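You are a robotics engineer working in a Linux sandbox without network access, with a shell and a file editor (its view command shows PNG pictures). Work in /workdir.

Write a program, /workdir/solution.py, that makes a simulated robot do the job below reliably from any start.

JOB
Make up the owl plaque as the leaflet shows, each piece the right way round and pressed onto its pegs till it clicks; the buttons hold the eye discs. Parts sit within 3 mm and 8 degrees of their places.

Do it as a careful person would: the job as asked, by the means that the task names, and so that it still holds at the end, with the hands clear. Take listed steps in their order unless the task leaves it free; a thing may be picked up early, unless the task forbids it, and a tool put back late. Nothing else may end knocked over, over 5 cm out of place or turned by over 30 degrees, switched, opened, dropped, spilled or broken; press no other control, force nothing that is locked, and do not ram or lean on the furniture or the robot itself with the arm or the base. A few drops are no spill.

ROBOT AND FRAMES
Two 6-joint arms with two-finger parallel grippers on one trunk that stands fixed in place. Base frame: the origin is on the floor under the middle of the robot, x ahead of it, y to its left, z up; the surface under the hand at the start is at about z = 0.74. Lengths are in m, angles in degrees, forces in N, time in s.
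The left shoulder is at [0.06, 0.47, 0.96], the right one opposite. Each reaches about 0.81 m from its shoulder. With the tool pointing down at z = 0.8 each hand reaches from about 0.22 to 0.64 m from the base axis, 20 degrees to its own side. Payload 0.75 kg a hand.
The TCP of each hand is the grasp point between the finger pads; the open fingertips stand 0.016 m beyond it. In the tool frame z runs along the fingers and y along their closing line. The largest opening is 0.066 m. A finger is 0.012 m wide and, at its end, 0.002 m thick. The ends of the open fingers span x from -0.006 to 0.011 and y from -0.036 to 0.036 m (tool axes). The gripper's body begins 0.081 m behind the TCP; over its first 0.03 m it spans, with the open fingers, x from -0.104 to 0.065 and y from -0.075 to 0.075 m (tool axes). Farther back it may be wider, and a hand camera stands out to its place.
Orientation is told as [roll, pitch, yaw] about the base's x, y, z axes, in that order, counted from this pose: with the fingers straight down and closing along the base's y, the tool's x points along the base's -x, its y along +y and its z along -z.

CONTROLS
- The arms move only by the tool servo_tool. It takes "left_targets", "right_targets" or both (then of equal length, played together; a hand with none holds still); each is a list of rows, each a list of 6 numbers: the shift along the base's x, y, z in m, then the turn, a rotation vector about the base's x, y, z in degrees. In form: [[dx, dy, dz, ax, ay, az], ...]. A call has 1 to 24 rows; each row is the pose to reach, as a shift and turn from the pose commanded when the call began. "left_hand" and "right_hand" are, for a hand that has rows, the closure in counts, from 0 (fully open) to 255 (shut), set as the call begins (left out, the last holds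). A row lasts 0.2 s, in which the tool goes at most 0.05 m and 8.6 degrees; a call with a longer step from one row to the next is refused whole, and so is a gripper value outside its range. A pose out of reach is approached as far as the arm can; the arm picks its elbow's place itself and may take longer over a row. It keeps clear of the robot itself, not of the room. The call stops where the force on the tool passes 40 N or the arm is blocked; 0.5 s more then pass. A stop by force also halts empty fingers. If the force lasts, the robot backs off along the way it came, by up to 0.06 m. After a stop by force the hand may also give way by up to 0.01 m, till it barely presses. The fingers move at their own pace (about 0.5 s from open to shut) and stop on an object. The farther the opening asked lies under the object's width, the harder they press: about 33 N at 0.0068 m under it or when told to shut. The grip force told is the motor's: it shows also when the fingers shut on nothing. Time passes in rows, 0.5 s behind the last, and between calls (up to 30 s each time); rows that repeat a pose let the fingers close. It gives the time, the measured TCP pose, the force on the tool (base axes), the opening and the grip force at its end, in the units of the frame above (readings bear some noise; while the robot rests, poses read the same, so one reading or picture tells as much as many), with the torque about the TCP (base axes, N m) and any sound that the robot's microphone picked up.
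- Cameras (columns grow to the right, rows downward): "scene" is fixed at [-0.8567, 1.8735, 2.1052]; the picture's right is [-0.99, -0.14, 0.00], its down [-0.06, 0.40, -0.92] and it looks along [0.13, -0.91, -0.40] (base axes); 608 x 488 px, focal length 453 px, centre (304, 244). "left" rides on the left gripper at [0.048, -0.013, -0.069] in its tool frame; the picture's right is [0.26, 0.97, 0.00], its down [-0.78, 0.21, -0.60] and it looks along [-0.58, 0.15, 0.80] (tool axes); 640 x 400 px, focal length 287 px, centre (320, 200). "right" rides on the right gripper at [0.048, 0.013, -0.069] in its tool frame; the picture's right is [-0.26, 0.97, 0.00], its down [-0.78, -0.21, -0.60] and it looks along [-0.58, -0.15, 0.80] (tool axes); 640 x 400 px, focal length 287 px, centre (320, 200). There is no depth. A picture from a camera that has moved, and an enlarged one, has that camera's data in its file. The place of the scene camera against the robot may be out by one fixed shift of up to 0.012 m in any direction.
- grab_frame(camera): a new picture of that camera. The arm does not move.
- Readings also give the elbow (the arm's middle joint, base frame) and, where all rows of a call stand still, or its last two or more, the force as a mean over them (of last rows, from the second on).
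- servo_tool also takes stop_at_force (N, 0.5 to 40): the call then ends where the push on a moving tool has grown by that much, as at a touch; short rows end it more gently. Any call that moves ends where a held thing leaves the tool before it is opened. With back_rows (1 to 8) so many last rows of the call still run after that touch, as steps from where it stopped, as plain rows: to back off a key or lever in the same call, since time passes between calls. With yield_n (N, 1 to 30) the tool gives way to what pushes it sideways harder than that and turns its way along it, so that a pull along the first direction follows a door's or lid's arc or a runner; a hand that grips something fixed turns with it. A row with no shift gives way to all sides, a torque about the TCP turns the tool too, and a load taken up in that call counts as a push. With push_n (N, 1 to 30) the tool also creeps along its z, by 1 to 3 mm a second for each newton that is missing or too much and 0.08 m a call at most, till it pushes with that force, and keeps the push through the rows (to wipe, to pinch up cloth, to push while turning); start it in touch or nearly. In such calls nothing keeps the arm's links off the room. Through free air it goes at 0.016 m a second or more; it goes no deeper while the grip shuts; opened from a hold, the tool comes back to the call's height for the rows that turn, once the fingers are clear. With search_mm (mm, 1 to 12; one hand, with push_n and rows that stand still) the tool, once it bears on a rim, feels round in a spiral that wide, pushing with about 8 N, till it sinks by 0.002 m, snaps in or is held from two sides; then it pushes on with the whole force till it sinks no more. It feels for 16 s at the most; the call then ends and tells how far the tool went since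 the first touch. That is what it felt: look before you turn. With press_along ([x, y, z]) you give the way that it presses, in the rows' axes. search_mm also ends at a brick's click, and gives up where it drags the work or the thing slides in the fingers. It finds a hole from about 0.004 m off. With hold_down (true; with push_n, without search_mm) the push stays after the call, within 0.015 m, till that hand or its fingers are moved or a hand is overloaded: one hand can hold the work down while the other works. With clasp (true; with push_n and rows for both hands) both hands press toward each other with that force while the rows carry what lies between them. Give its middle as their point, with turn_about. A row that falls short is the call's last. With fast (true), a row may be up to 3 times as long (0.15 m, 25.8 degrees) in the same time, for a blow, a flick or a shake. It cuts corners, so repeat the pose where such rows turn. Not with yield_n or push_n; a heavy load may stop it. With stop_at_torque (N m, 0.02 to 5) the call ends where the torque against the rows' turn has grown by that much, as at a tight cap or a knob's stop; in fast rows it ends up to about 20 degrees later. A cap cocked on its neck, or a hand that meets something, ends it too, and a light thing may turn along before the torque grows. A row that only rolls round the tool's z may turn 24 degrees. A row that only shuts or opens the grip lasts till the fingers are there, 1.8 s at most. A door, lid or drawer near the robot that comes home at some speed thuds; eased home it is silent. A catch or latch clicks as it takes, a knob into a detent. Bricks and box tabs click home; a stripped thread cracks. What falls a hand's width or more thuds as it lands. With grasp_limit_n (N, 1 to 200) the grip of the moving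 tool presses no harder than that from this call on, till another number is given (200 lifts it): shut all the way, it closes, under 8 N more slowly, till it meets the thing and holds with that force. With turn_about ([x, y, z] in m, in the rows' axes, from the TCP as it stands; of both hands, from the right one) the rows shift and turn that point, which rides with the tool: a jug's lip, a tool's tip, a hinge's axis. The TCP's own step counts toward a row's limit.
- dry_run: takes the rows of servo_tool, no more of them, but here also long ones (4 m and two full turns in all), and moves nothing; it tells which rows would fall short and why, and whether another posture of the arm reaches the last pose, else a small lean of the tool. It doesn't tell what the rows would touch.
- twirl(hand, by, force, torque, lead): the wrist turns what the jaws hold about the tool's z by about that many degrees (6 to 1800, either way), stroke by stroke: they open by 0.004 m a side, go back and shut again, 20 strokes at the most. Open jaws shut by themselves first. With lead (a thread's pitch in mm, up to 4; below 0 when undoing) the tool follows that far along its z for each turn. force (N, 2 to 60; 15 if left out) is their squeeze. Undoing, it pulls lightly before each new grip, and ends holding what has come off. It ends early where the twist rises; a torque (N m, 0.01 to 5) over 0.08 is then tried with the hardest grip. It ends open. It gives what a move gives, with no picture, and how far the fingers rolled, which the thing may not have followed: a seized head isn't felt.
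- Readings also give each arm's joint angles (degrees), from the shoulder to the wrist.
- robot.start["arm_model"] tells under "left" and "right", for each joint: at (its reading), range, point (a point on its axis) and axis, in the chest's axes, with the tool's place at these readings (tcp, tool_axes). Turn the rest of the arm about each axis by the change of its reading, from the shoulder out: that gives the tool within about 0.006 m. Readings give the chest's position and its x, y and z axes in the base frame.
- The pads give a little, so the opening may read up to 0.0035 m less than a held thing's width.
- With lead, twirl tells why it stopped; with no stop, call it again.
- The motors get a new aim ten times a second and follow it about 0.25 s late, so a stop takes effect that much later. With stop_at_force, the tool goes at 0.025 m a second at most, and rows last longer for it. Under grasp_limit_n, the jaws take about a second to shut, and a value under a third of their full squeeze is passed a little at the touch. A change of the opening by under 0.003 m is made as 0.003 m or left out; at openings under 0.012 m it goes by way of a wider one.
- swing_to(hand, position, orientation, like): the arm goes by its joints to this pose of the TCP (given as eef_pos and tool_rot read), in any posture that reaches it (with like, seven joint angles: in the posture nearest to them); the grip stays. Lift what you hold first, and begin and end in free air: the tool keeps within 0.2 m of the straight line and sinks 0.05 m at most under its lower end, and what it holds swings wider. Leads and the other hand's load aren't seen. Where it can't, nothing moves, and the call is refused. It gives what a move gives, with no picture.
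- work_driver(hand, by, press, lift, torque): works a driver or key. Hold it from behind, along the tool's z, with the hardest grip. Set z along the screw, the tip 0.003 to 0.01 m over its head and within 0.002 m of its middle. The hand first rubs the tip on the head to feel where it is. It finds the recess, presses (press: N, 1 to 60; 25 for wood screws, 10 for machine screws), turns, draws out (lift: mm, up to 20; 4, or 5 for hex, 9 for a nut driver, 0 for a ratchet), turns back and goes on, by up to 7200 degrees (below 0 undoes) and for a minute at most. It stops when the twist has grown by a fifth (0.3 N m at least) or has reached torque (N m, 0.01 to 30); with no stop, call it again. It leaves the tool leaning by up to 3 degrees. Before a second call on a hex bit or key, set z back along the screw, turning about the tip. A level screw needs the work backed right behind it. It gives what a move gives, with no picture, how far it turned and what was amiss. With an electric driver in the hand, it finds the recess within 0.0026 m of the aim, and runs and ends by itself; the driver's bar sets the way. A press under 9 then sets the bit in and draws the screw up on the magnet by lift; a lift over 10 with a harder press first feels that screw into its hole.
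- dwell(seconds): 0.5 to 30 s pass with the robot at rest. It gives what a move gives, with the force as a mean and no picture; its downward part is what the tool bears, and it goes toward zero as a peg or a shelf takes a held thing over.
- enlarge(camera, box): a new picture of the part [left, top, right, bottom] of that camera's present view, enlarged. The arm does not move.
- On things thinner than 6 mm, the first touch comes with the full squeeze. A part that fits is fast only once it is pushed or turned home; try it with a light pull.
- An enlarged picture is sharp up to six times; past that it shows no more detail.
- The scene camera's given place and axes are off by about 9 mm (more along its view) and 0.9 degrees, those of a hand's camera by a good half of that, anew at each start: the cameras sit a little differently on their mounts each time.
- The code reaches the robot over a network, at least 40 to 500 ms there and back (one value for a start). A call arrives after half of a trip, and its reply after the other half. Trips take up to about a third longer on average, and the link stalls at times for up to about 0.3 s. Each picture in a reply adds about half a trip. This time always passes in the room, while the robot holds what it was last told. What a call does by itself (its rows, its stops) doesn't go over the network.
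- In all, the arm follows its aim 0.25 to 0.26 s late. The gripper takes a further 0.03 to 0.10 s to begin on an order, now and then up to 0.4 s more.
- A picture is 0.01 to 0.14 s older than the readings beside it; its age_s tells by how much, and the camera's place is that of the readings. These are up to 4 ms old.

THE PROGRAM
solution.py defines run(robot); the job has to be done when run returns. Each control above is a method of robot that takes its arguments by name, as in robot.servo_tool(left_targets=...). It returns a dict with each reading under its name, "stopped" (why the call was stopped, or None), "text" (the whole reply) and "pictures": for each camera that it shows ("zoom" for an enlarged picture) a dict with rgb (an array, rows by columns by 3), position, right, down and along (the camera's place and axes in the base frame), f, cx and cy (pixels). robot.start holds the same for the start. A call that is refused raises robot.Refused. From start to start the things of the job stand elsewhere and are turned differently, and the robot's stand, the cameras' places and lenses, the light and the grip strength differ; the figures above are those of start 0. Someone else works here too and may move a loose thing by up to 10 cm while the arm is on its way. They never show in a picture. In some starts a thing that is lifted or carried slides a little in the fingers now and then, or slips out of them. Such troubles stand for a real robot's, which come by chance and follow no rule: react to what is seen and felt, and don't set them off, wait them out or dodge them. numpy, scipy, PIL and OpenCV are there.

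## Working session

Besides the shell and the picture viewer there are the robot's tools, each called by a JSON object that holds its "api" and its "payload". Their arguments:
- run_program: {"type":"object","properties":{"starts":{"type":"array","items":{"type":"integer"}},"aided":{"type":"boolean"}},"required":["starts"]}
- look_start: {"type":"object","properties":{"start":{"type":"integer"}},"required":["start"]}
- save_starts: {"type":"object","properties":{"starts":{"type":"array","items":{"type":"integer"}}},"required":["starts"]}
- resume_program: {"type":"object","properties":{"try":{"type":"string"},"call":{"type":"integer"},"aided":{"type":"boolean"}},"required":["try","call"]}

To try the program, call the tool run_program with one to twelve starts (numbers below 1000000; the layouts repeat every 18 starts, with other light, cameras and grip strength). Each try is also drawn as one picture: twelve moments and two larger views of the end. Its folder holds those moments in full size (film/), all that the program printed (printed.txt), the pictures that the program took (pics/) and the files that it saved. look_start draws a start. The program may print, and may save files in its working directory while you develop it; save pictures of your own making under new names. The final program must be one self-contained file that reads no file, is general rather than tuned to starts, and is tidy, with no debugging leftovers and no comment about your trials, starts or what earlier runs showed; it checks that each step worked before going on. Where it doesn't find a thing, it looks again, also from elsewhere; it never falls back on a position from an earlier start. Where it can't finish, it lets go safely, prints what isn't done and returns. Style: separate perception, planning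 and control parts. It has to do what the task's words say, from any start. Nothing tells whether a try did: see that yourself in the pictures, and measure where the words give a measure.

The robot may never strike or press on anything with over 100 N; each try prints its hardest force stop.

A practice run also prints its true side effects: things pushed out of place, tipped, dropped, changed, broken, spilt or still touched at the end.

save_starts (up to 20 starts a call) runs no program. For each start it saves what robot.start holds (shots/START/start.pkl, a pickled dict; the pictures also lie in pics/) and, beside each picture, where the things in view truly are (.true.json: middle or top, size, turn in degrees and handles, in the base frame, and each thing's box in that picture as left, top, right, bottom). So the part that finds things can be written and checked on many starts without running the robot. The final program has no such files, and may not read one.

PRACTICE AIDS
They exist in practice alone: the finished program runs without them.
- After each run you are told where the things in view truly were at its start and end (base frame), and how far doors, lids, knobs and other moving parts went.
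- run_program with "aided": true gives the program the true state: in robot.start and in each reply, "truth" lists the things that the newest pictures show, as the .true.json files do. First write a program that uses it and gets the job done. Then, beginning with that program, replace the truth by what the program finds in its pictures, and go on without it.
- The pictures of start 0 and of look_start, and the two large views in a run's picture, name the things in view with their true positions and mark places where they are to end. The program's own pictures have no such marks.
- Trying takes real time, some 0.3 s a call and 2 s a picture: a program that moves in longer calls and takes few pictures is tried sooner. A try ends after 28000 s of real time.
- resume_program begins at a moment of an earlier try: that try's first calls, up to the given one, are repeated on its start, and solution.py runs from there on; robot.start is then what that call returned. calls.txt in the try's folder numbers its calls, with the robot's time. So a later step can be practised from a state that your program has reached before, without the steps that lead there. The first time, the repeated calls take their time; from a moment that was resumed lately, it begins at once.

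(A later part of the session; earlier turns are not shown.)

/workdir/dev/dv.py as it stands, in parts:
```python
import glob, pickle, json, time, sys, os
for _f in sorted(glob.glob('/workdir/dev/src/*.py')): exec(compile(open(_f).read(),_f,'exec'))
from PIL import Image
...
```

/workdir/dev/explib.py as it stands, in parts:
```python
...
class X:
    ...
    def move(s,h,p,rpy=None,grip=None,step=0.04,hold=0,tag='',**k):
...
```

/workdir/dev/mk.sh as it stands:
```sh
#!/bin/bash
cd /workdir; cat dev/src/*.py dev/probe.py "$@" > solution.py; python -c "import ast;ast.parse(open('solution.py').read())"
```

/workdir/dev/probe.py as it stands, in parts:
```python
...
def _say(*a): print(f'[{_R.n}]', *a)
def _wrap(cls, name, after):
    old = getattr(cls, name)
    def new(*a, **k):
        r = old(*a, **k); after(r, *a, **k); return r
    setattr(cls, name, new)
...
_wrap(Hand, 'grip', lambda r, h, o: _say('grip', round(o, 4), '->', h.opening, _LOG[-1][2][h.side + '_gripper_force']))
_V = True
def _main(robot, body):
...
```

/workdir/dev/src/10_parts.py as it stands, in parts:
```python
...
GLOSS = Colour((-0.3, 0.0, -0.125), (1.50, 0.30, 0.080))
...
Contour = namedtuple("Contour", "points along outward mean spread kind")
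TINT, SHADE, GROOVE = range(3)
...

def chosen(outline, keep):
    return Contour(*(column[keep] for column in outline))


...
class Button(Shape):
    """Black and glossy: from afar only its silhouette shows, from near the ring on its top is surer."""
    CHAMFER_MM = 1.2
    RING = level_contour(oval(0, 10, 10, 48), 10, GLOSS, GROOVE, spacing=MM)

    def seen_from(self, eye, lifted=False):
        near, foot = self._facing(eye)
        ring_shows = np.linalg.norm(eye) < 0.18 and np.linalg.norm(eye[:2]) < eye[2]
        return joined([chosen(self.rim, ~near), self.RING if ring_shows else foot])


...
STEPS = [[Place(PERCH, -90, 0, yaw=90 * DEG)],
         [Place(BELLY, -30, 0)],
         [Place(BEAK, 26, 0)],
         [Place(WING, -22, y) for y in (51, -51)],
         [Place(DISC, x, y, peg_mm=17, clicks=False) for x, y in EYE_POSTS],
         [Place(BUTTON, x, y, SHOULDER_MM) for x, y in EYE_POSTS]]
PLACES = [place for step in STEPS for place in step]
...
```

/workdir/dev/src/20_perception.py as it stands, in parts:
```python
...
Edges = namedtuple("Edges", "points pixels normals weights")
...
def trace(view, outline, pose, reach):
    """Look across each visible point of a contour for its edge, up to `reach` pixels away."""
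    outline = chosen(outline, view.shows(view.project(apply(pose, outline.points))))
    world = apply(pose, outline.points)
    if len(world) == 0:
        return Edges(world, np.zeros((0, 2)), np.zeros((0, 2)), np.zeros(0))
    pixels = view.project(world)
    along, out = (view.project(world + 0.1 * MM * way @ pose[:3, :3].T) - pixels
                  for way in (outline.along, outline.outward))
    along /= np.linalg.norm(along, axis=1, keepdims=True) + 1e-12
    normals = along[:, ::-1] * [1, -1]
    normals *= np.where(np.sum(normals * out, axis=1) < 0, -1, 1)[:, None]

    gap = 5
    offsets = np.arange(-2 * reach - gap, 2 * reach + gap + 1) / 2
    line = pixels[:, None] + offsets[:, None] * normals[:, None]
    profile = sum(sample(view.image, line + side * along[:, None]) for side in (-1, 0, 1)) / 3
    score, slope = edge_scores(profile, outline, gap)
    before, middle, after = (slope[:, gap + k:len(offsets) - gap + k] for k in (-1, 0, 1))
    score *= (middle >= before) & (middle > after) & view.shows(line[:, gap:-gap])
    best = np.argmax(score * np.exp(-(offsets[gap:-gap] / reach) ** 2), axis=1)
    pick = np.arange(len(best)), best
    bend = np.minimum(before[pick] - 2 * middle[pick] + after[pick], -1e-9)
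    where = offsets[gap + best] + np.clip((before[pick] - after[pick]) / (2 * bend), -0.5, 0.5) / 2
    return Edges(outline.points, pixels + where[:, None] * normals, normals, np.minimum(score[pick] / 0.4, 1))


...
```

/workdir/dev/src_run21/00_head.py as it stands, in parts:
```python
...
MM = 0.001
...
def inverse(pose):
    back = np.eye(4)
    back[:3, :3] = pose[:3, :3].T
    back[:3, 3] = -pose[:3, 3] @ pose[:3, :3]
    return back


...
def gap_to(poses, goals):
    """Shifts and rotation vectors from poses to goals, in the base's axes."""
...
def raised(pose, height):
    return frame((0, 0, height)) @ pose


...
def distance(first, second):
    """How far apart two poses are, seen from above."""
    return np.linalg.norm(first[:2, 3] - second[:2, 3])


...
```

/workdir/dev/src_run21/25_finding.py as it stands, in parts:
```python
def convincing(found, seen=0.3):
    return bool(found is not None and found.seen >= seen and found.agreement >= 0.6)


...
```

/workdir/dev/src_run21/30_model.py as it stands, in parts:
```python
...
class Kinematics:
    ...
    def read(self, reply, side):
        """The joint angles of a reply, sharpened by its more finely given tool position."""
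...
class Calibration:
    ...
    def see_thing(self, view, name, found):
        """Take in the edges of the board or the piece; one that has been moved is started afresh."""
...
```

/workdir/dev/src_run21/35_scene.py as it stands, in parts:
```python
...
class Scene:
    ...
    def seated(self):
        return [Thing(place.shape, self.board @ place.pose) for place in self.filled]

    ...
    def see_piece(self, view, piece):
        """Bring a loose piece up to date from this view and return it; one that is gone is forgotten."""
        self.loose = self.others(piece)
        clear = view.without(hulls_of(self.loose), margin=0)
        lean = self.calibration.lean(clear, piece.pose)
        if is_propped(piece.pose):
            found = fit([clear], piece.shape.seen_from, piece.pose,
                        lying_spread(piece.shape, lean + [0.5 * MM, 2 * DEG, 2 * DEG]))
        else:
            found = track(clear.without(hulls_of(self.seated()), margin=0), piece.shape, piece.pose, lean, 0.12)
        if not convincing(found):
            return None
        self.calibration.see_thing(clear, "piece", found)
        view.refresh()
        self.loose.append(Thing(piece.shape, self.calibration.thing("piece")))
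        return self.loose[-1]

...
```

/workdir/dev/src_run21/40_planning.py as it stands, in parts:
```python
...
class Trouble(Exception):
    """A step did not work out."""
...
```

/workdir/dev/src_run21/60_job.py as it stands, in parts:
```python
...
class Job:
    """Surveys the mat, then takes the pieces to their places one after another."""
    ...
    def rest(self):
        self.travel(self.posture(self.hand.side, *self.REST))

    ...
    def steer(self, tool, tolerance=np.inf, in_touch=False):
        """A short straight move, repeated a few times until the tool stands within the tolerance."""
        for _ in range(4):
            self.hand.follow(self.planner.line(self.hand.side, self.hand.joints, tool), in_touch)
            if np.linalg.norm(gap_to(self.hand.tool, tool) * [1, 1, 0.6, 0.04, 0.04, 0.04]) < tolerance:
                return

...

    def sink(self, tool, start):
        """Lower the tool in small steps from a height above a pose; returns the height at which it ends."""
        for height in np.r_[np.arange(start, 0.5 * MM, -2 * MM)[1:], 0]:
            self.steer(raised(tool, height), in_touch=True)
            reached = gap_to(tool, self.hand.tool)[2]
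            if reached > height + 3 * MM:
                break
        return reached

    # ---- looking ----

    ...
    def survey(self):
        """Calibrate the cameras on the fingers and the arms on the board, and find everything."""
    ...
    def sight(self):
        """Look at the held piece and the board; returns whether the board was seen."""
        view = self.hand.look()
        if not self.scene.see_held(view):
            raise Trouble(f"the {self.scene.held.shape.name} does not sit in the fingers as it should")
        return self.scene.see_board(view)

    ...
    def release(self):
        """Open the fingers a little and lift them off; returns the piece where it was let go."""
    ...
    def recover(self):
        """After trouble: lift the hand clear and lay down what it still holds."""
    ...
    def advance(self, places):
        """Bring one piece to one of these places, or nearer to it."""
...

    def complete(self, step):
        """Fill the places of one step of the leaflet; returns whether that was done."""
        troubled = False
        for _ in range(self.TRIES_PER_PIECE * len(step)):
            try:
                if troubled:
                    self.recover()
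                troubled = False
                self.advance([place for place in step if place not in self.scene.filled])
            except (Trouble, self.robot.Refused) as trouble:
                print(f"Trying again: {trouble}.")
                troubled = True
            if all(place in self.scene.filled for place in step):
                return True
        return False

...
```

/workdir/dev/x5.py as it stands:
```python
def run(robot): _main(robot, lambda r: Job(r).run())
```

View /tmp/v/a.png

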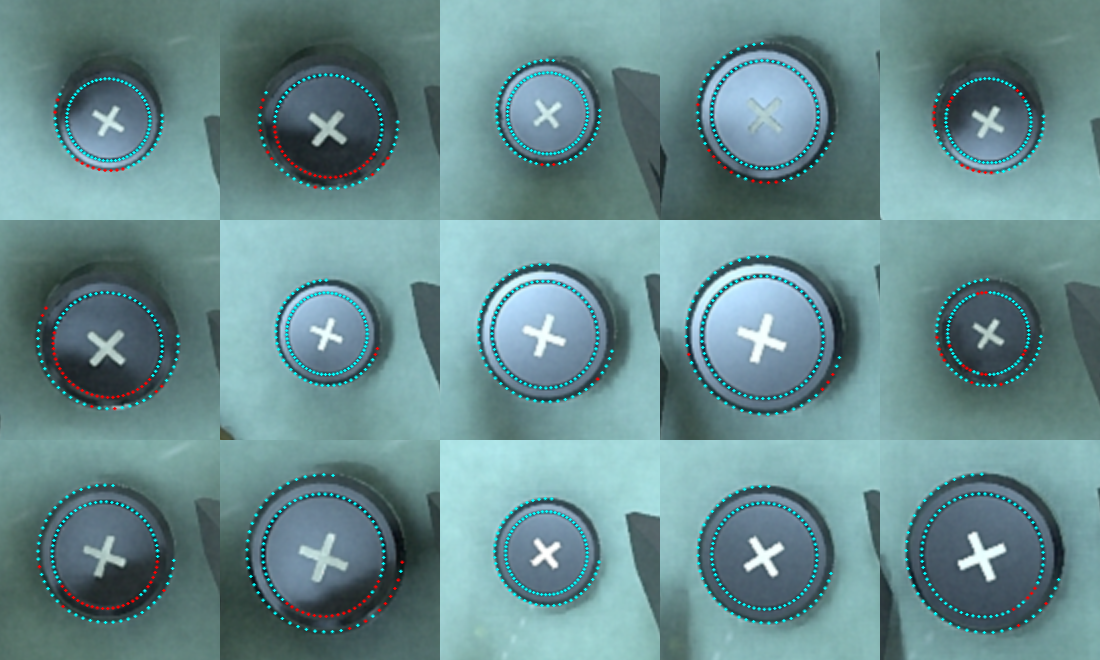

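```bash
cd /workdir; cat > dev/ed.py <<'E'
import glob
def sub(a,b):
    fs=[f for f in glob.glob('/workdir/dev/src/*.py')+['/workdir/dev/probe.py'] if a in open(f).read()]
    assert len(fs)==1,(a,fs); s=open(fs[0]).read(); assert s.count(a)==1,(a,s.count(a)); open(fs[0],'w').write(s.replace(a,b))
def between(a,b,new):
    fs=[f for f in glob.glob('/workdir/dev/src/*.py') if a in open(f).read()]
    assert len(fs)==1,(a,fs); s=open(fs[0]).read(); i=s.index(a); j=len(s) if b is None else s.index(b,i+1); open(fs[0],'w').write(s[:i]+new+s[j:])
E
python - <<'E'
exec(open('dev/ed.py').read())
sub("10, GLOSS, GROOVE, spacing=MM)","10, GLOSS, GROOVE)")
sub('''    return Edges(outline.points, pixels + where[:, None] * normals, normals, np.minimum(score[pick] / 0.4, 1))
''','''    edges = Edges(outline.points, pixels + where[:, None] * normals, normals, np.minimum(score[pick] / 0.4, 1))
    # A groove shows only where light falls on it, so one that is missing counts as unseen.
    return chosen(edges, (outline.kind != GROOVE) | (edges.weights > 0.4))
''')
sub('''def chosen(outline, keep):
    return Contour(*(column[keep] for column in outline))''','''def chosen(table, keep):
    return table._make(column[keep] for column in table)''')
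sub('''        if not convincing(found):
            return None
        self.calibration.see_thing(clear, "piece", found)''','''        if not convincing(found) or any(other.shape is piece.shape and distance(other.pose, found.pose) < 12 * MM
                                        for other in self.loose):
            return None
        self.calibration.see_thing(clear, "piece", found)''')
sub('''    def sink(self, tool, start):
        """Lower the tool in small steps from a height above a pose; returns the height at which it ends."""
        for height in np.r_[np.arange(start, 0.5 * MM, -2 * MM)[1:], 0]:
            self.steer(raised(tool, height), in_touch=True)
            reached = gap_to(tool, self.hand.tool)[2]
            if reached > height + 3 * MM:
                break
        return reached
''','''    def sink(self, tool, start):
        """Lower the tool in small steps from a height above a pose; returns the height at which it ends."""
        reached = start
        for height in np.r_[np.arange(start, 0.5 * MM, -2 * MM)[1:], 0]:
            self.steer(raised(tool, height), in_touch=True)
            before, reached = reached, gap_to(tool, self.hand.tool)[2]
            if reached > max(height + 3 * MM, before - MM) and height < start - 3 * MM:
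                break
        return reached
''')
between('''    def complete(self, step):''',None,'''    def persist(self, action, done, tries):
        """Repeat an action until its aim is reached, getting clear after any trouble."""
        troubled = False
        for _ in range(tries):
            try:
                if troubled:
                    self.recover()
                troubled = False
                action()
            except (Trouble, self.robot.Refused) as trouble:
                print(f"Trying again: {trouble}.")
                troubled = True
            if done():
                return
        raise Trouble("too many tries have failed")

    def open_places(self, places):
        return [place for place in places if place not in self.scene.filled]

    def withdraw(self):
        """Let go of whatever is held, on the mat if that can be done, and take the hand out of the way."""
        for action in self.recover, self.let_go, self.rest:
            try:
                action()
            except (Trouble, self.robot.Refused) as trouble:
                print(f"While withdrawing: {trouble}.")

    def let_go(self):
        if self.scene.held:
            self.release()

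    def run(self):
        try:
            self.survey()
            for step in STEPS:
                self.persist(lambda: self.advance(self.open_places(step)), lambda: not self.open_places(step),
                             self.TRIES_PER_PIECE * len(step))
            self.rest()
            print("The owl plaque is made up.")
        except (Trouble, self.robot.Refused) as trouble:
            print(f"Giving up: {trouble}.")
            if self.hand:
                self.withdraw()
            print("Not done: " + ", ".join(place.shape.name for place in self.open_places(PLACES)) + ".")


def run(robot):
    Job(robot).run()
''')
sub("_V = True","""def _after_thread(r, j, move):
    j.sight(); _say('THREADED', move.place.shape.name, 'bias', gap_to(move.goal, inverse(j.scene.board) @ j.hand.tool @ j.scene.held.pose) / _UNIT)
_wrap(Job, 'thread', _after_thread)
_V = True""")
open('dev/brief.sh','w').write('''#!/bin/bash
for r in "$@"; do d=$(ls -d /workdir/runs/$(printf %03d $r)_*); echo "##### $d"; grep -E "MOVE|Trying|Giving|Not done|made up|THREADED|None  tipz|seated.*False|fallen|Error|While|snap|slid|board False.*tipz [0-5]?[0-9]\\.|sink to ([5-9]|[1-9][0-9])\\." $d/printed.txt | awk '/sink to/{printf "x"; next} /heard/{printf "(snap)"; next} {print substr($0,1,170)}'; done
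''')
E
chmod +x dev/brief.sh; dev/brief.sh 21; dev/mk.sh dev/x5.py
```

```text
##### /workdir/runs/021_start3
[38] === MOVE perch right tilt 0 rock 0.0 cost 0.00  clock None
xx(snap)[97] === MOVE belly left tilt 0 rock 0.0 cost 0.04  clock 151.6
Trying again: the left arm was stopped: stopped in row 5 (left hand): the held thing left the tool; the commanded pose is now the measured one.
[121] === MOVE belly left tilt 0 rock 0.0 cost 0.03  clock None
(snap)[157] === MOVE beak left tilt -8 rock 0.0 cost 0.59  clock 230.4
x(snap)[198] === MOVE wing right tilt 0 rock 0.0 cost 0.07  clock 272.0
(snap)[234] === MOVE wing left tilt 0 rock 0.0 cost 0.10  clock 315.9
(snap)[274] === MOVE eye disc left tilt 8 rock 0.0 cost 0.30  clock 363.3
[302] === MOVE eye disc right tilt 8 rock 0.0 cost 0.49  clock None
xx[348] === MOVE eye button right tilt 8 rock 0.0 cost 0.70  clock None
[360] piece eye button None  tipz 3.5
[361] === MOVE eye button right tilt 24 rock 0.0 cost 2.10  clock 467.4
[372] piece eye button None  tipz 5.8
[380] === MOVE eye button right tilt 8 rock 0.0 cost 0.68  clock None
[390] === MOVE eye button right tilt 24 rock 0.0 cost 5.18  clock 518.0
[406] held True [ 0.47  0.1   1.76 -0.15 -3.01  0.  ] slid
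xxxx(snap)[457] === MOVE eye button right tilt 24 rock 0.0 cost 2.32  clock 600.2
[460] piece eye button None  tipz 55.6
[469] fallen [('eye button', '(0.5345 -0.1445 0.7404 yaw -0.9 tilt 23.5)')]
[469] === MOVE eye button right tilt 24 rock 0.0 cost 4.15  clock None
[473] piece eye button None  tipz 54.1
[486] === MOVE eye button right tilt 24 rock 0.0 cost 1.80  clock None
xxxxxxxxxxxTrying again: the eye button does not go onto its pegs.
[593] === MOVE eye button right tilt 24 rock 0.0 cost 1.79  clock 754.1
[608] held True [ 1.17  0.09  2.3  -0.26 -3.14  0.  ] slid
x(snap)The owl plaque is made up.
```

{"api": "run_program", "payload": {"starts": [0,1,2,4]}}

```text
start 0: the program ran to its end; ended at 366 s after 196 calls; force stops 0; side effects: none; picture: runs/022_start0/film.png
truly, at the start (base frame, m): owl back board middle [0.296, 0.022, 0.753], turned -99.0 degrees; eye disc middle [0.454, 0.223, 0.745], turned -84.0 degrees; eye disc middle [0.427, -0.113, 0.745], turned 11.0 degrees; owl belly middle [0.337, 0.201, 0.745], turned -84.0 degrees; owl wing middle [0.443, 0.307, 0.745], turned -127.0 degrees; owl wing middle [0.34, -0.178, 0.745], turned 76.0 degrees; eye button middle [0.428, -0.336, 0.745], turned -80.0 degrees; eye button middle [0.326, -0.109, 0.745], turned 138.0 degrees; owl leaflet middle [0.622, 0.053, 0.873], turned -89.0 degrees
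truly, at the end (base frame, m): owl back board middle [0.296, 0.022, 0.753], turned -99.0 degrees; eye disc middle [0.454, 0.223, 0.745], turned -84.0 degrees; eye disc middle [0.427, -0.113, 0.745], turned 11.0 degrees; owl perch middle [0.317, -0.218, 0.745], turned -31.0 degrees; owl belly middle [0.337, 0.201, 0.745], turned -84.0 degrees; owl wing middle [0.443, 0.307, 0.745], turned -127.0 degrees; owl wing middle [0.34, -0.178, 0.745], turned 76.0 degrees; eye button middle [0.428, -0.336, 0.745], turned -80.0 degrees; ribbon reel middle [0.338, 0.585, 0.749], turned -110.0 degrees; pink mailer right inner wall middle [0.215, 0.626, 0.741], turned to 0.0 degrees (shut 90.0, open 0.0); pink mailer right wall top middle [0.215, 0.66, 0.741], turned to 0.0 degrees (shut 90.0, open 0.0); pink mailer right back ear middle [0.304, 0.704, 0.741], turned to 0.0 degrees (shut 90.0, open 0.0); pink mailer right outer wall middle [0.215, 0.695, 0.741], turned to -0.0 degrees (shut 90.0, open 0.0); pink mailer right lid wing middle [0.395, 0.715, 0.741], turned to 0.0 degrees (shut 90.0, open 0.0); pink mailer right front ear middle [0.126, 0.704, 0.741], turned to -0.0 degrees (shut 90.0, open 0.0); brass reel pin middle [0.383, -0.779, 0.777], turned 90.0 degrees
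truly, parts that move: pink mailer right inner wall turns from 90 (shut) to 0 (open) degrees: 0 at the start, 0 to 0 on the way, 0 at the end; pink mailer right wall top turns from 90 (shut) to 0 (open) degrees: 0 at the start, 0 to 0 on the way, 0 at the end; pink mailer right back ear turns from 90 (shut) to 0 (open) degrees: 0 at the start, 0 to 0 on the way, 0 at the end; pink mailer right outer wall turns from 90 (shut) to 0 (open) degrees: -0 at the start, -0 to -0 on the way, -0 at the end; pink mailer right lid wing turns from 90 (shut) to 0 (open) degrees: 0 at the start, 0 to 0 on the way, 0 at the end; pink mailer right front ear turns from 90 (shut) to 0 (open) degrees: -0 at the start, -0 to -0 on the way, -0 at the end; pink mailer back wall turns from 90 (shut) to 0 (open) degrees: -0 at the start, -0 to -0 on the way, -0 at the end

[170] steer left [ 0.21  0.09  0.22  0.2  -0.07  0.19] droop [ 0.17 -0.92 -0.41 -0.03  0.07  0.33]
[171] steer left [ 0.22  0.09 -1.58  0.17 -0.06  0.15] droop [ 0.17 -0.92 -0.41 -0.03  0.07  0.33]
[171] sink to 1.6 off [ 0.22  0.09 -1.58  0.17 -0.06  0.15] F [-2.7 -2.6  8.5]
[172] grip 0.0242 -> 0.0242 0.0
[173] steer left [-0.8  -1.06 -1.07 -0.08  0.02  0.31] droop [ 0.17 -0.91 -0.3  -0.03 -0.11  0.31]
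[173] === MOVE perch right tilt 0 rock 0.0 cost 0.62  clock 326.4
[175] go left [ 0.19 -0.84  0.47  0.19 -0.03 -0.01] droop [ 0.1  -0.98 -0.22  0.02 -0.17  0.04]
[176] grip 0.03 -> 0.0301 0.1
[177] piece perch (0.3200 -0.2199 0.7400 yaw -30.0 tilt 0.0) seen 0.89 agr 0.74 tipz 49.9
[178] steer left [ 0.07 -0.37 -0.05 -0.2  -0.03 -0.16] droop [ 0.11 -0.96 -0.24 -0.08 -0.08  0.2 ]
[179] piece perch (0.3199 -0.2199 0.7400 yaw -30.0 tilt 0.0) seen 0.89 agr 0.71 tipz 16.6
[180] steer left [ 0.5   0.37 -0.48 -0.15  0.01  0.31] droop [ 0.11 -0.88 -0.31 -0.08 -0.01  0.16]
[181] piece perch (0.3199 -0.2200 0.7400 yaw -30.0 tilt 0.0) seen 0.89 agr 0.73 tipz 2.5
[182] grip 0 -> 0.0152 33.1
[183] steer left [-0.1   0.94 -0.63  0.    0.24  0.38] droop [ 0.11 -0.69 -0.4  -0.03  0.13 -0.03]
  [184] servo_tool stopped=None ["right hand out of reach, approached as far as the arm can: row 16 (row 16: the arm would meet the robot's body; short by 0.008 m and 3.0 degrees)"]
Trying again: the right arm was stopped: out of reach.
Giving up: too many tries have failed.
[185] steer left [ 2.22 -3.69 -0.   -0.12 -0.   -0.33] droop [-0.01 -0.94 -0.02 -0.03 -0.01 -0.03]
[187] go left [ 0.2   0.49 -1.92 -0.1   0.01  0.17] droop [ 0.05 -0.82 -0.33 -0.04 -0.09 -0.06]
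[188] held True [ 0.15  0.03 -0.38 -0.27  0.3  -0.43] 
[188] board True (0.2909 0.0219 0.7400 yaw -8.2 tilt 0.0) seen 0.15 agr 0.99 tipz 52.0
[189] steer left [ 2.29  1.52  2.18  0.4  -0.36 -0.28] droop [ 0.03 -1.   -0.4  -0.04 -0.15 -0.01]
[190] steer left [-0.91 -0.05  0.12 -0.15  0.05  0.12] droop [ 0.03 -1.   -0.4  -0.04 -0.15 -0.01]
[191] steer left [-1.68 -0.16 -0.44 -0.1   0.34  0.03] droop [ 0.03 -1.   -0.4  -0.04 -0.15 -0.01]
[192] steer left [-1.04 -0.97 -1.44 -0.22  0.35 -0.08] droop [ 0.03 -1.   -0.4  -0.04 -0.15 -0.01]
[192] sink to 1.4 off [-1.04 -0.97 -1.44 -0.22  0.35 -0.08] F [-1.  -0.5  6.5]
[193] grip 0.0242 -> 0.0242 0.0
[194] steer left [-0.89 -1.78 -1.88 -0.24  0.32 -0.29] droop [ 0.02 -0.85 -0.33 -0.03 -0.14 -0.01]
Not done: perch, belly, beak, wing, wing, eye disc, eye disc, eye button, eye button.

start 1: the program ran to its end; ended at 308 s after 182 calls; force stops 0; side effects: none; picture: runs/022_start1/film.png
truly, at the start (base frame, m): owl back board middle [0.323, 0.164, 0.753], turned 71.0 degrees; eye disc middle [0.311, 0.374, 0.745], turned 169.0 degrees; eye disc middle [0.33, -0.052, 0.745], turned 157.0 degrees; owl perch middle [0.252, -0.238, 0.745], turned 155.0 degrees; owl beak middle [0.487, 0.159, 0.745], turned 35.0 degrees; owl wing middle [0.469, 0.361, 0.745], turned 103.0 degrees; owl wing middle [0.382, -0.215, 0.745], turned -136.0 degrees; eye button middle [0.541, -0.208, 0.745], turned -35.0 degrees; eye button middle [0.406, 0.021, 0.745], turned -129.0 degrees; owl leaflet middle [0.632, 0.052, 0.873], turned -90.0 degrees
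truly, at the end (base frame, m): owl back board middle [0.323, 0.164, 0.753], turned 71.0 degrees; eye disc middle [0.311, 0.374, 0.745], turned 169.0 degrees; eye disc middle [0.33, -0.052, 0.745], turned 157.0 degrees; owl perch middle [0.412, 0.259, 0.745], turned -61.0 degrees; owl belly middle [0.234, -0.092, 0.745], turned -146.0 degrees; owl wing middle [0.469, 0.361, 0.745], turned 103.0 degrees; owl wing middle [0.382, -0.215, 0.745], turned -136.0 degrees; eye button middle [0.541, -0.208, 0.745], turned -35.0 degrees; bead box middle [0.188, 0.585, 0.749], turned -82.0 degrees; ribbon reel middle [0.338, 0.635, 0.749], turned -110.0 degrees; pink mailer right inner wall middle [0.215, 0.676, 0.741], turned to 0.0 degrees (shut 90.0, open 0.0); brass reel pin middle [0.383, -0.729, 0.777], turned 90.0 degrees; pink mailer right wall top middle [0.215, 0.71, 0.741], turned to 0.0 degrees (shut 90.0, open 0.0); large cotton reel middle [0.303, -0.745, 0.761], turned 90.0 degrees; large cotton reel middle [0.218, -0.75, 0.761], turned 90.0 degrees; brass reel pin middle [0.383, -0.763, 0.777], turned 90.0 degrees
truly, parts that move: pink mailer right inner wall turns from 90 (shut) to 0 (open) degrees: 0 at the start, 0 to 0 on the way, 0 at the end; pink mailer right wall top turns from 90 (shut) to 0 (open) degrees: 0 at the start, 0 to 0 on the way, 0 at the end; pink mailer right back ear turns from 90 (shut) to 0 (open) degrees: 0 at the start, 0 to 0 on the way, 0 at the end; pink mailer right outer wall turns from 90 (shut) to 0 (open) degrees: -0 at the start, -0 to -0 on the way, -0 at the end; pink mailer right lid wing turns from 90 (shut) to 0 (open) degrees: 0 at the start, 0 to 0 on the way, 0 at the end; pink mailer right front ear turns from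 90 (shut) to 0 (open) degrees: -0 at the start, -0 to -0 on the way, -0 at the end
.34  0.57 -0.12 -0.22 -0.01] droop [-0.25 -0.95 -0.48  0.15  0.37 -0.31]
[158] steer left [-0.33 -1.65 -1.03 -0.05 -0.18 -0.05] droop [-0.25 -0.95 -0.48  0.15  0.37 -0.31]
[158] sink to 1.0 off [-0.33 -1.65 -1.03 -0.05 -0.18 -0.05] F [-6.9  3.6  7.9]
[159] grip 0.0242 -> 0.0242 0.5
[160] steer left [ 0.61  0.94  0.3  -0.1  -0.52  0.06] droop [-0.25 -1.15 -0.31  0.06 -0.14 -0.25]
[160] === MOVE perch left tilt 0 rock 0.0 cost 0.03  clock 275.7
[161] go left [-1.01  0.43 -2.27  0.19  0.05 -0.14] droop [-0.22 -1.08 -0.23 -0.01 -0.24 -0.22]
[162] grip 0.03 -> 0.0301 0.0
[163] piece perch (0.4100 0.2613 0.7400 yaw -60.0 tilt 0.0) seen 0.85 agr 0.72 tipz 52.5
[164] steer left [-0.77  1.18 -1.98  0.34  0.17 -0.12] droop [-0.22 -0.93 -0.21 -0.08 -0.23 -0.22]
[165] piece perch (0.4102 0.2613 0.7400 yaw -60.0 tilt 0.0) seen 0.87 agr 0.72 tipz 18.4
[166] steer left [ 0.34 -0.52  0.48  0.03  0.23  0.2 ] droop [-0.22 -0.89 -0.33 -0.03 -0.02 -0.22]
[167] piece perch (0.4102 0.2614 0.7400 yaw -60.0 tilt 0.0) seen 0.87 agr 0.76 tipz 1.6
[168] grip 0 -> 0.0152 28.9
[169] steer left [ 0.12 -0.94  0.15 -0.07  0.08  0.15] droop [-0.22 -0.83 -0.39 -0.03  0.08 -0.22]
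[170] go left [ 0.57 -2.56  2.04 -0.13 -0.15 -0.12] droop [-0.06 -0.8  -0.88 -0.03  0.34 -0.17]
[171] held True [-0.39 -0.1   0.09 -0.5  -0.16 -0.06] 
[171] board False (0.3295 0.1612 0.7400 yaw 162.3 tilt 0.0)  tipz 47.2
Trying again: the board is not where it was.
Giving up: too many tries have failed.
[172] steer left [ 0.71 -0.79  0.76 -0.21 -0.24  0.34] droop [-0.06 -0.83 -0.88 -0.03  0.25 -0.04]
[174] go left [-0.54  0.17 -3.14  0.17  0.21  0.11] droop [-0.02 -0.59 -0.78 -0.05  0.08  0.13]
[175] held True [-0.39 -0.15  0.1  -0.54 -0.12 -0.18] 
[175] board True (0.3294 0.1609 0.7400 yaw 162.4 tilt 0.0) seen 0.13 agr 0.94 tipz 52.2
[176] steer left [-1.08 -0.54  0.78 -0.18  0.21 -0.49] droop [-0.02 -0.7  -0.75  0.09  0.17 -0.18]
[177] steer left [ 0.47 -0.22  1.2  -0.07 -0.27 -0.09] droop [-0.02 -0.7  -0.75  0.09  0.17 -0.18]
[178] steer left [ 1.06 -0.22  0.74 -0.12 -0.41  0.  ] droop [-0.02 -0.7  -0.75  0.09  0.17 -0.18]
[179] steer left [ 0.74 -0.23 -0.95 -0.06 -0.36  0.02] droop [-0.02 -0.7  -0.75  0.09  0.17 -0.18]
[179] sink to 1.0 off [ 0.74 -0.23 -0.95 -0.06 -0.36  0.02] F [-3.8  3.4  8.6]
[180] grip 0.0242 -> 0.0244 0.6
[181] steer left [-1.6   1.49  0.53  0.23  0.08  0.12] droop [-0.02 -0.9  -0.6   0.02  0.25 -0.08]
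Not done: perch, belly, beak, wing, wing, eye disc, eye disc, eye button, eye button.

start 2: the program ran to its end; ended at 400 s after 292 calls; force stops 0; side effects: none; picture: runs/022_start2/film.png
truly, at the start (base frame, m): owl back board middle [0.339, -0.013, 0.753], turned 80.0 degrees; eye disc middle [0.464, 0.265, 0.745], turned -163.0 degrees; eye disc middle [0.517, -0.161, 0.745], turned 105.0 degrees; owl perch middle [0.373, -0.247, 0.745], turned -121.0 degrees; owl belly middle [0.449, 0.152, 0.745], turned -166.0 degrees; owl beak middle [0.33, 0.166, 0.745], turned 173.0 degrees; owl wing middle [0.551, 0.213, 0.745], turned 177.0 degrees; owl wing middle [0.357, -0.349, 0.745], turned -82.0 degrees; eye button middle [0.644, -0.285, 0.745], turned -162.0 degrees; owl leaflet middle [0.682, -0.03, 0.873], turned -90.0 degrees; bead box middle [0.238, 0.485, 0.749], turned -82.0 degrees; ribbon reel middle [0.388, 0.535, 0.749], turned -110.0 degrees
truly, at the end (base frame, m): owl back board middle [0.34, -0.014, 0.753], turned 80.0 degrees; eye disc middle [0.464, 0.265, 0.745], turned -163.0 degrees; eye disc middle [0.517, -0.161, 0.745], turned 105.0 degrees; owl perch middle [0.448, -0.125, 0.745], turned 61.0 degrees; owl belly middle [0.449, 0.152, 0.745], turned -166.0 degrees; owl wing middle [0.551, 0.213, 0.745], turned 177.0 degrees; owl wing middle [0.357, -0.349, 0.745], turned -82.0 degrees; eye button middle [0.543, -0.047, 0.745], turned -133.0 degrees; bead box middle [0.238, 0.485, 0.749], turned -82.0 degrees; ribbon reel middle [0.388, 0.535, 0.749], turned -110.0 degrees; pink mailer right inner wall middle [0.266, 0.576, 0.741], turned to 0.0 degrees (shut 90.0, open 0.0); pink mailer right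 wall top middle [0.266, 0.61, 0.741], turned to 0.0 degrees (shut 90.0, open 0.0); pink mailer right outer wall middle [0.266, 0.645, 0.741], turned to -0.0 degrees (shut 90.0, open 0.0); pink mailer right back ear middle [0.355, 0.654, 0.741], turned to 0.0 degrees (shut 90.0, open 0.0); pink mailer right front ear middle [0.176, 0.654, 0.741], turned to -0.0 degrees (shut 90.0, open 0.0); pink mailer right lid wing middle [0.446, 0.665, 0.741], turned to 0.0 degrees (shut 90.0, open 0.0)
truly, parts that move: pink mailer right inner wall turns from 90 (shut) to 0 (open) degrees: 0 at the start, 0 to 0 on the way, 0 at the end; pink mailer right wall top turns from 90 (shut) to 0 (open) degrees: 0 at the start, 0 to 0 on the way, 0 at the end; pink mailer right outer wall turns from 90 (shut) to 0 (open) degrees: -0 at the start, -0 to -0 on the way, -0 at the end; pink mailer right back ear turns from 90 (shut) to 0 (open) degrees: 0 at the start, 0 to 0 on the way, 0 at the end; pink mailer right front ear turns from 90 (shut) to 0 (open) degrees: -0 at the start, -0 to -0 on the way, -0 at the end; pink mailer right lid wing turns from 90 (shut) to 0 (open) degrees: 0 at the start, 0 to 0 on the way, 0 at the end
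5  0.45  0.24 -0.16 -0.17] droop [ 0.07 -1.09 -0.56  0.01  0.18  0.1 ]
[267] steer left [ 1.33 -0.46 -0.52  0.1  -0.09 -0.12] droop [ 0.07 -1.09 -0.56  0.01  0.18  0.1 ]
[267] sink to 0.5 off [ 1.33 -0.46 -0.52  0.1  -0.09 -0.12] F [-5.4 -5.3  3.3]
[268] grip 0.0242 -> 0.0242 0.2
[269] steer left [ 1.3   0.57  3.14  0.23 -0.44 -0.19] droop [ 0.07 -1.32 -0.55 -0.02  0.07  0.19]
[269] === MOVE perch right tilt -8 rock 0.0 cost 0.31  clock 369.4
[270] go left [-1.56 -0.27 -0.68 -0.06  0.23  0.1 ] droop [ 0.07 -1.33 -0.55  0.03  0.08  0.14]
[271] grip 0.03 -> 0.03 0.0
[272] piece perch (0.4385 -0.1296 0.7400 yaw 60.2 tilt 0.0) seen 0.84 agr 0.72 tipz 52.7
[274] steer left [ 0.12 -1.05 -0.36 -0.23  0.01  0.1 ] droop [ 0.07 -1.07 -0.53 -0.02  0.1   0.01]
[275] piece perch (0.4385 -0.1295 0.7400 yaw 60.2 tilt 0.0) seen 0.87 agr 0.70 tipz 17.5
[276] steer left [ 0.54 -0.23 -0.22 -0.   -0.03 -0.27] droop [ 0.07 -1.05 -0.53 -0.02  0.09  0.11]
[277] piece perch (0.4387 -0.1296 0.7400 yaw 60.2 tilt 0.0) seen 0.89 agr 0.73 tipz 3.0
[278] grip 0 -> 0.0152 32.1
[279] steer left [ 1.36  0.53  3.54  0.14 -0.3   0.02] droop [ 0.07 -1.24 -0.6  -0.03  0.2   0.13]
[280] go left [ 3.63 -1.35 -0.67 -0.02 -0.24 -0.25] droop [-0.16 -1.02 -0.91 -0.12  0.16  0.15]
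[281] held True [ 1.26 -0.25 -0.01 -0.42 -0.02  0.02] 
[281] board False (0.3406 -0.0202 0.7400 yaw 168.7 tilt 0.0)  tipz 52.0
Trying again: the board is not where it was.
Giving up: too many tries have failed.
[282] steer left [-0.68 -1.13  2.52  0.08 -0.13 -0.07] droop [-0.16 -1.39 -0.64 -0.12  0.07  0.15]
[284] go left [-3.3   1.57 -1.98 -0.1   0.36  0.14] droop [ 0.1  -1.26 -0.43 -0.05  0.05  0.24]
[285] held True [ 1.24 -0.26  0.01 -0.42 -0.02  0.02] 
[285] board True (0.3403 -0.0204 0.7400 yaw 168.7 tilt 0.0) seen 0.12 agr 0.97 tipz 52.4
[286] steer left [-0.81 -1.07 -2.09 -0.21  0.06  0.08] droop [ 0.1  -1.19 -0.35 -0.11 -0.05  0.24]
[287] steer left [-0.48  0.36 -0.36  0.14 -0.03 -0.06] droop [ 0.1  -1.19 -0.35 -0.11 -0.05  0.24]
[288] steer left [ 0.5   0.08  0.1   0.24 -0.12 -0.07] droop [ 0.1  -1.19 -0.35 -0.11 -0.05  0.24]
[289] steer left [ 0.46  0.07 -0.79  0.21 -0.09 -0.06] droop [ 0.1  -1.19 -0.35 -0.11 -0.05  0.24]
[289] sink to 0.8 off [ 0.46  0.07 -0.79  0.21 -0.09 -0.06] F [-0.8  0.   4.3]
[290] grip 0.0242 -> 0.0242 0.0
[291] steer left [ 0.98  1.61  2.47  0.43 -0.21  0.04] droop [ 0.1  -1.3  -0.4  -0.01 -0.12  0.17]
Not done: perch, belly, beak, wing, wing, eye disc, eye disc, eye button, eye button.

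start 4: the program ran to its end; ended at 966 s after 657 calls; force stops 0; side effects: none; picture: runs/022_start4/film.png
truly, at the start (base frame, m): owl back board middle [0.399, 0.045, 0.753], turned -101.0 degrees; eye disc middle [0.567, -0.091, 0.745], turned -1.0 degrees; eye disc middle [0.483, -0.145, 0.745], turned -6.0 degrees; owl perch middle [0.649, -0.251, 0.745], turned 24.0 degrees; owl belly middle [0.351, 0.193, 0.745], turned 77.0 degrees; owl beak middle [0.544, 0.228, 0.745], turned -170.0 degrees; owl wing middle [0.455, 0.222, 0.745], turned 5.0 degrees; owl wing middle [0.422, -0.183, 0.745], turned -7.0 degrees; eye button middle [0.301, -0.277, 0.745], turned -48.0 degrees; eye button middle [0.527, -0.223, 0.745], turned -40.0 degrees; owl leaflet middle [0.719, 0.068, 0.873], turned -94.0 degrees
truly, at the end (base frame, m): owl back board middle [0.402, 0.041, 0.753], turned -103.0 degrees; eye disc middle [0.448, -0.001, 0.754], turned 46.0 degrees; eye disc middle [0.462, 0.06, 0.754], turned 43.0 degrees; owl perch middle [0.306, 0.062, 0.755], turned -103.0 degrees; owl belly middle [0.364, 0.049, 0.755], turned -103.0 degrees; owl beak middle [0.419, 0.037, 0.755], turned -103.0 degrees; owl wing middle [0.383, 0.097, 0.755], turned -102.0 degrees; owl wing middle [0.361, -0.002, 0.755], turned -103.0 degrees; eye button middle [0.462, 0.059, 0.765], turned -20.0 degrees; bead box middle [0.288, 0.535, 0.749], turned -82.0 degrees; pink mailer right inner wall middle [0.316, 0.626, 0.741], turned to 0.0 degrees (shut 90.0, open 0.0); ribbon reel middle [0.438, 0.585, 0.749], turned -110.0 degrees; pink mailer right wall top middle [0.316, 0.66, 0.741], turned to 0.0 degrees (shut 90.0, open 0.0); pink mailer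 right outer wall middle [0.316, 0.695, 0.741], turned to -0.0 degrees (shut 90.0, open 0.0); pink mailer right front ear middle [0.226, 0.704, 0.741], turned to -0.0 degrees (shut 90.0, open 0.0); pink mailer right back ear middle [0.405, 0.704, 0.741], turned to 0.0 degrees (shut 90.0, open 0.0)
truly, parts that move: pink mailer right inner wall turns from 90 (shut) to 0 (open) degrees: 0 at the start, 0 to 0 on the way, 0 at the end; pink mailer right wall top turns from 90 (shut) to 0 (open) degrees: 0 at the start, 0 to 0 on the way, 0 at the end; pink mailer right outer wall turns from 90 (shut) to 0 (open) degrees: -0 at the start, -0 to -0 on the way, -0 at the end; pink mailer right front ear turns from 90 (shut) to 0 (open) degrees: -0 at the start, -0 to -0 on the way, -0 at the end; pink mailer right back ear turns from 90 (shut) to 0 (open) degrees: 0 at the start, 0 to 0 on the way, 0 at the end; pink mailer right lid wing turns from 90 (shut) to 0 (open) degrees: 0 at the start, 0 to 0 on the way, 0 at the end
634] steer left [ 1.8   1.03 -2.95 -0.09 -0.22  0.12] droop [ 0.11 -1.41 -0.11  0.02 -0.14  0.07]
[635] steer left [ 0.63  1.81 -4.77  0.36 -0.02  0.32] droop [ 0.11 -1.41 -0.11  0.02 -0.14  0.07]
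[635] sink to 6.8 off [ 0.63  1.81 -6.77  0.36 -0.02  0.32] F [ 1.8 -4.4 10.2]
[636] steer left [ 1.15 -0.47  2.03 -0.11 -0.2   0.14] droop [ 0.11 -1.45 -0.11 -0.   -0.11  0.12]
[637] held True [ 0.16 -0.04  0.04  0.32 -0.26 -0.  ] 
[637] board True (0.3915 0.0466 0.7400 yaw -11.7 tilt 0.0) seen 0.15 agr 0.99 tipz 34.3
[638] steer left [ 0.93  0.04 -1.58  0.28  0.1   0.24] droop [ 0.11 -1.23 -0.49 -0.07  0.05  0.23]
[639] steer left [ 0.56 -0.38 -0.85  0.01 -0.2  -0.03] droop [ 0.11 -1.23 -0.49 -0.07  0.05  0.23]
[640] steer left [ 0.05 -0.08 -2.03  0.09 -0.12 -0.04] droop [ 0.11 -1.23 -0.49 -0.07  0.05  0.23]
[641] steer left [-0.03  0.44 -0.76 -0.06  0.3  -0.09] droop [ 0.11 -1.23 -0.49 -0.07  0.05  0.23]
[642] steer left [ 0.39  0.63  0.15 -0.03  0.22 -0.  ] droop [ 0.11 -1.23 -0.49 -0.07  0.05  0.23]
[643] steer left [-0.01  0.82 -1.16 -0.02  0.21 -0.06] droop [ 0.11 -1.23 -0.49 -0.07  0.05  0.23]
[643] sink to 1.2 off [-0.01  0.82 -1.16 -0.02  0.21 -0.06] F [-7.8  8.   2.9]
[644] held True [ 0.17 -0.05  0.04  0.14 -0.19 -0.  ] 
[644] board True (0.3914 0.0466 0.7400 yaw -11.7 tilt 0.0) seen 0.14 agr 1.00 tipz 24.2
[644] THREADED eye button bias [ 0.62 -0.57  1.17  0.04  0.05  0.03]
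[645] grip 0.0334 -> 0.0336 0.1
[646] steer left [ 1.27 -1.07  3.06 -0.26 -0.34  0.05] droop [ 0.11 -1.33 -0.55 -0.07  0.03  0.23]
[647] board True (0.3912 0.0471 0.7400 yaw -11.8 tilt 0.0) seen 0.22 agr 0.99 tipz 47.5
[647] seated eye button True
[648] grip 0 -> 0.0 25.6
[649] steer left [ 0.49  0.24 -1.39  0.04 -0.07 -0.01] droop [ 0.11 -1.26 -0.56 -0.07 -0.04  0.22]
[650] steer left [-0.09  0.5  -0.68  0.05 -0.04 -0.03] droop [ 0.11 -1.26 -0.56 -0.07 -0.04  0.22]
[651] steer left [-1.45  0.35 -1.4  -0.02  0.4   0.02] droop [ 0.11 -1.26 -0.56 -0.07 -0.04  0.22]
[652] steer left [-1.9   0.31 -2.3   0.37  0.21  0.01] droop [ 0.11 -1.26 -0.56 -0.07 -0.04  0.22]
  [653] servo_tool stopped=None ['heard: snap']
[653] steer left [-1.69  0.29 -2.49  0.41  0.24 -0.08] droop [ 0.11 -1.26 -0.56 -0.07 -0.04  0.22]
[653] sink to 2.5 off [-1.69  0.29 -2.49  0.41  0.24 -0.08] F [ 3.4 -2.5  7.6]
[654] bear 0 moved [-0.08  0.09  0.19  0.04 -0.02 -0.01] F [-5.5  6.5  3.4]
[655] steer left [ 1.07  0.72  1.03 -0.04  0.31  0.02] droop [ 0.07 -1.21 -0.74  0.04  0.23  0.12]
The owl plaque is made up.
```

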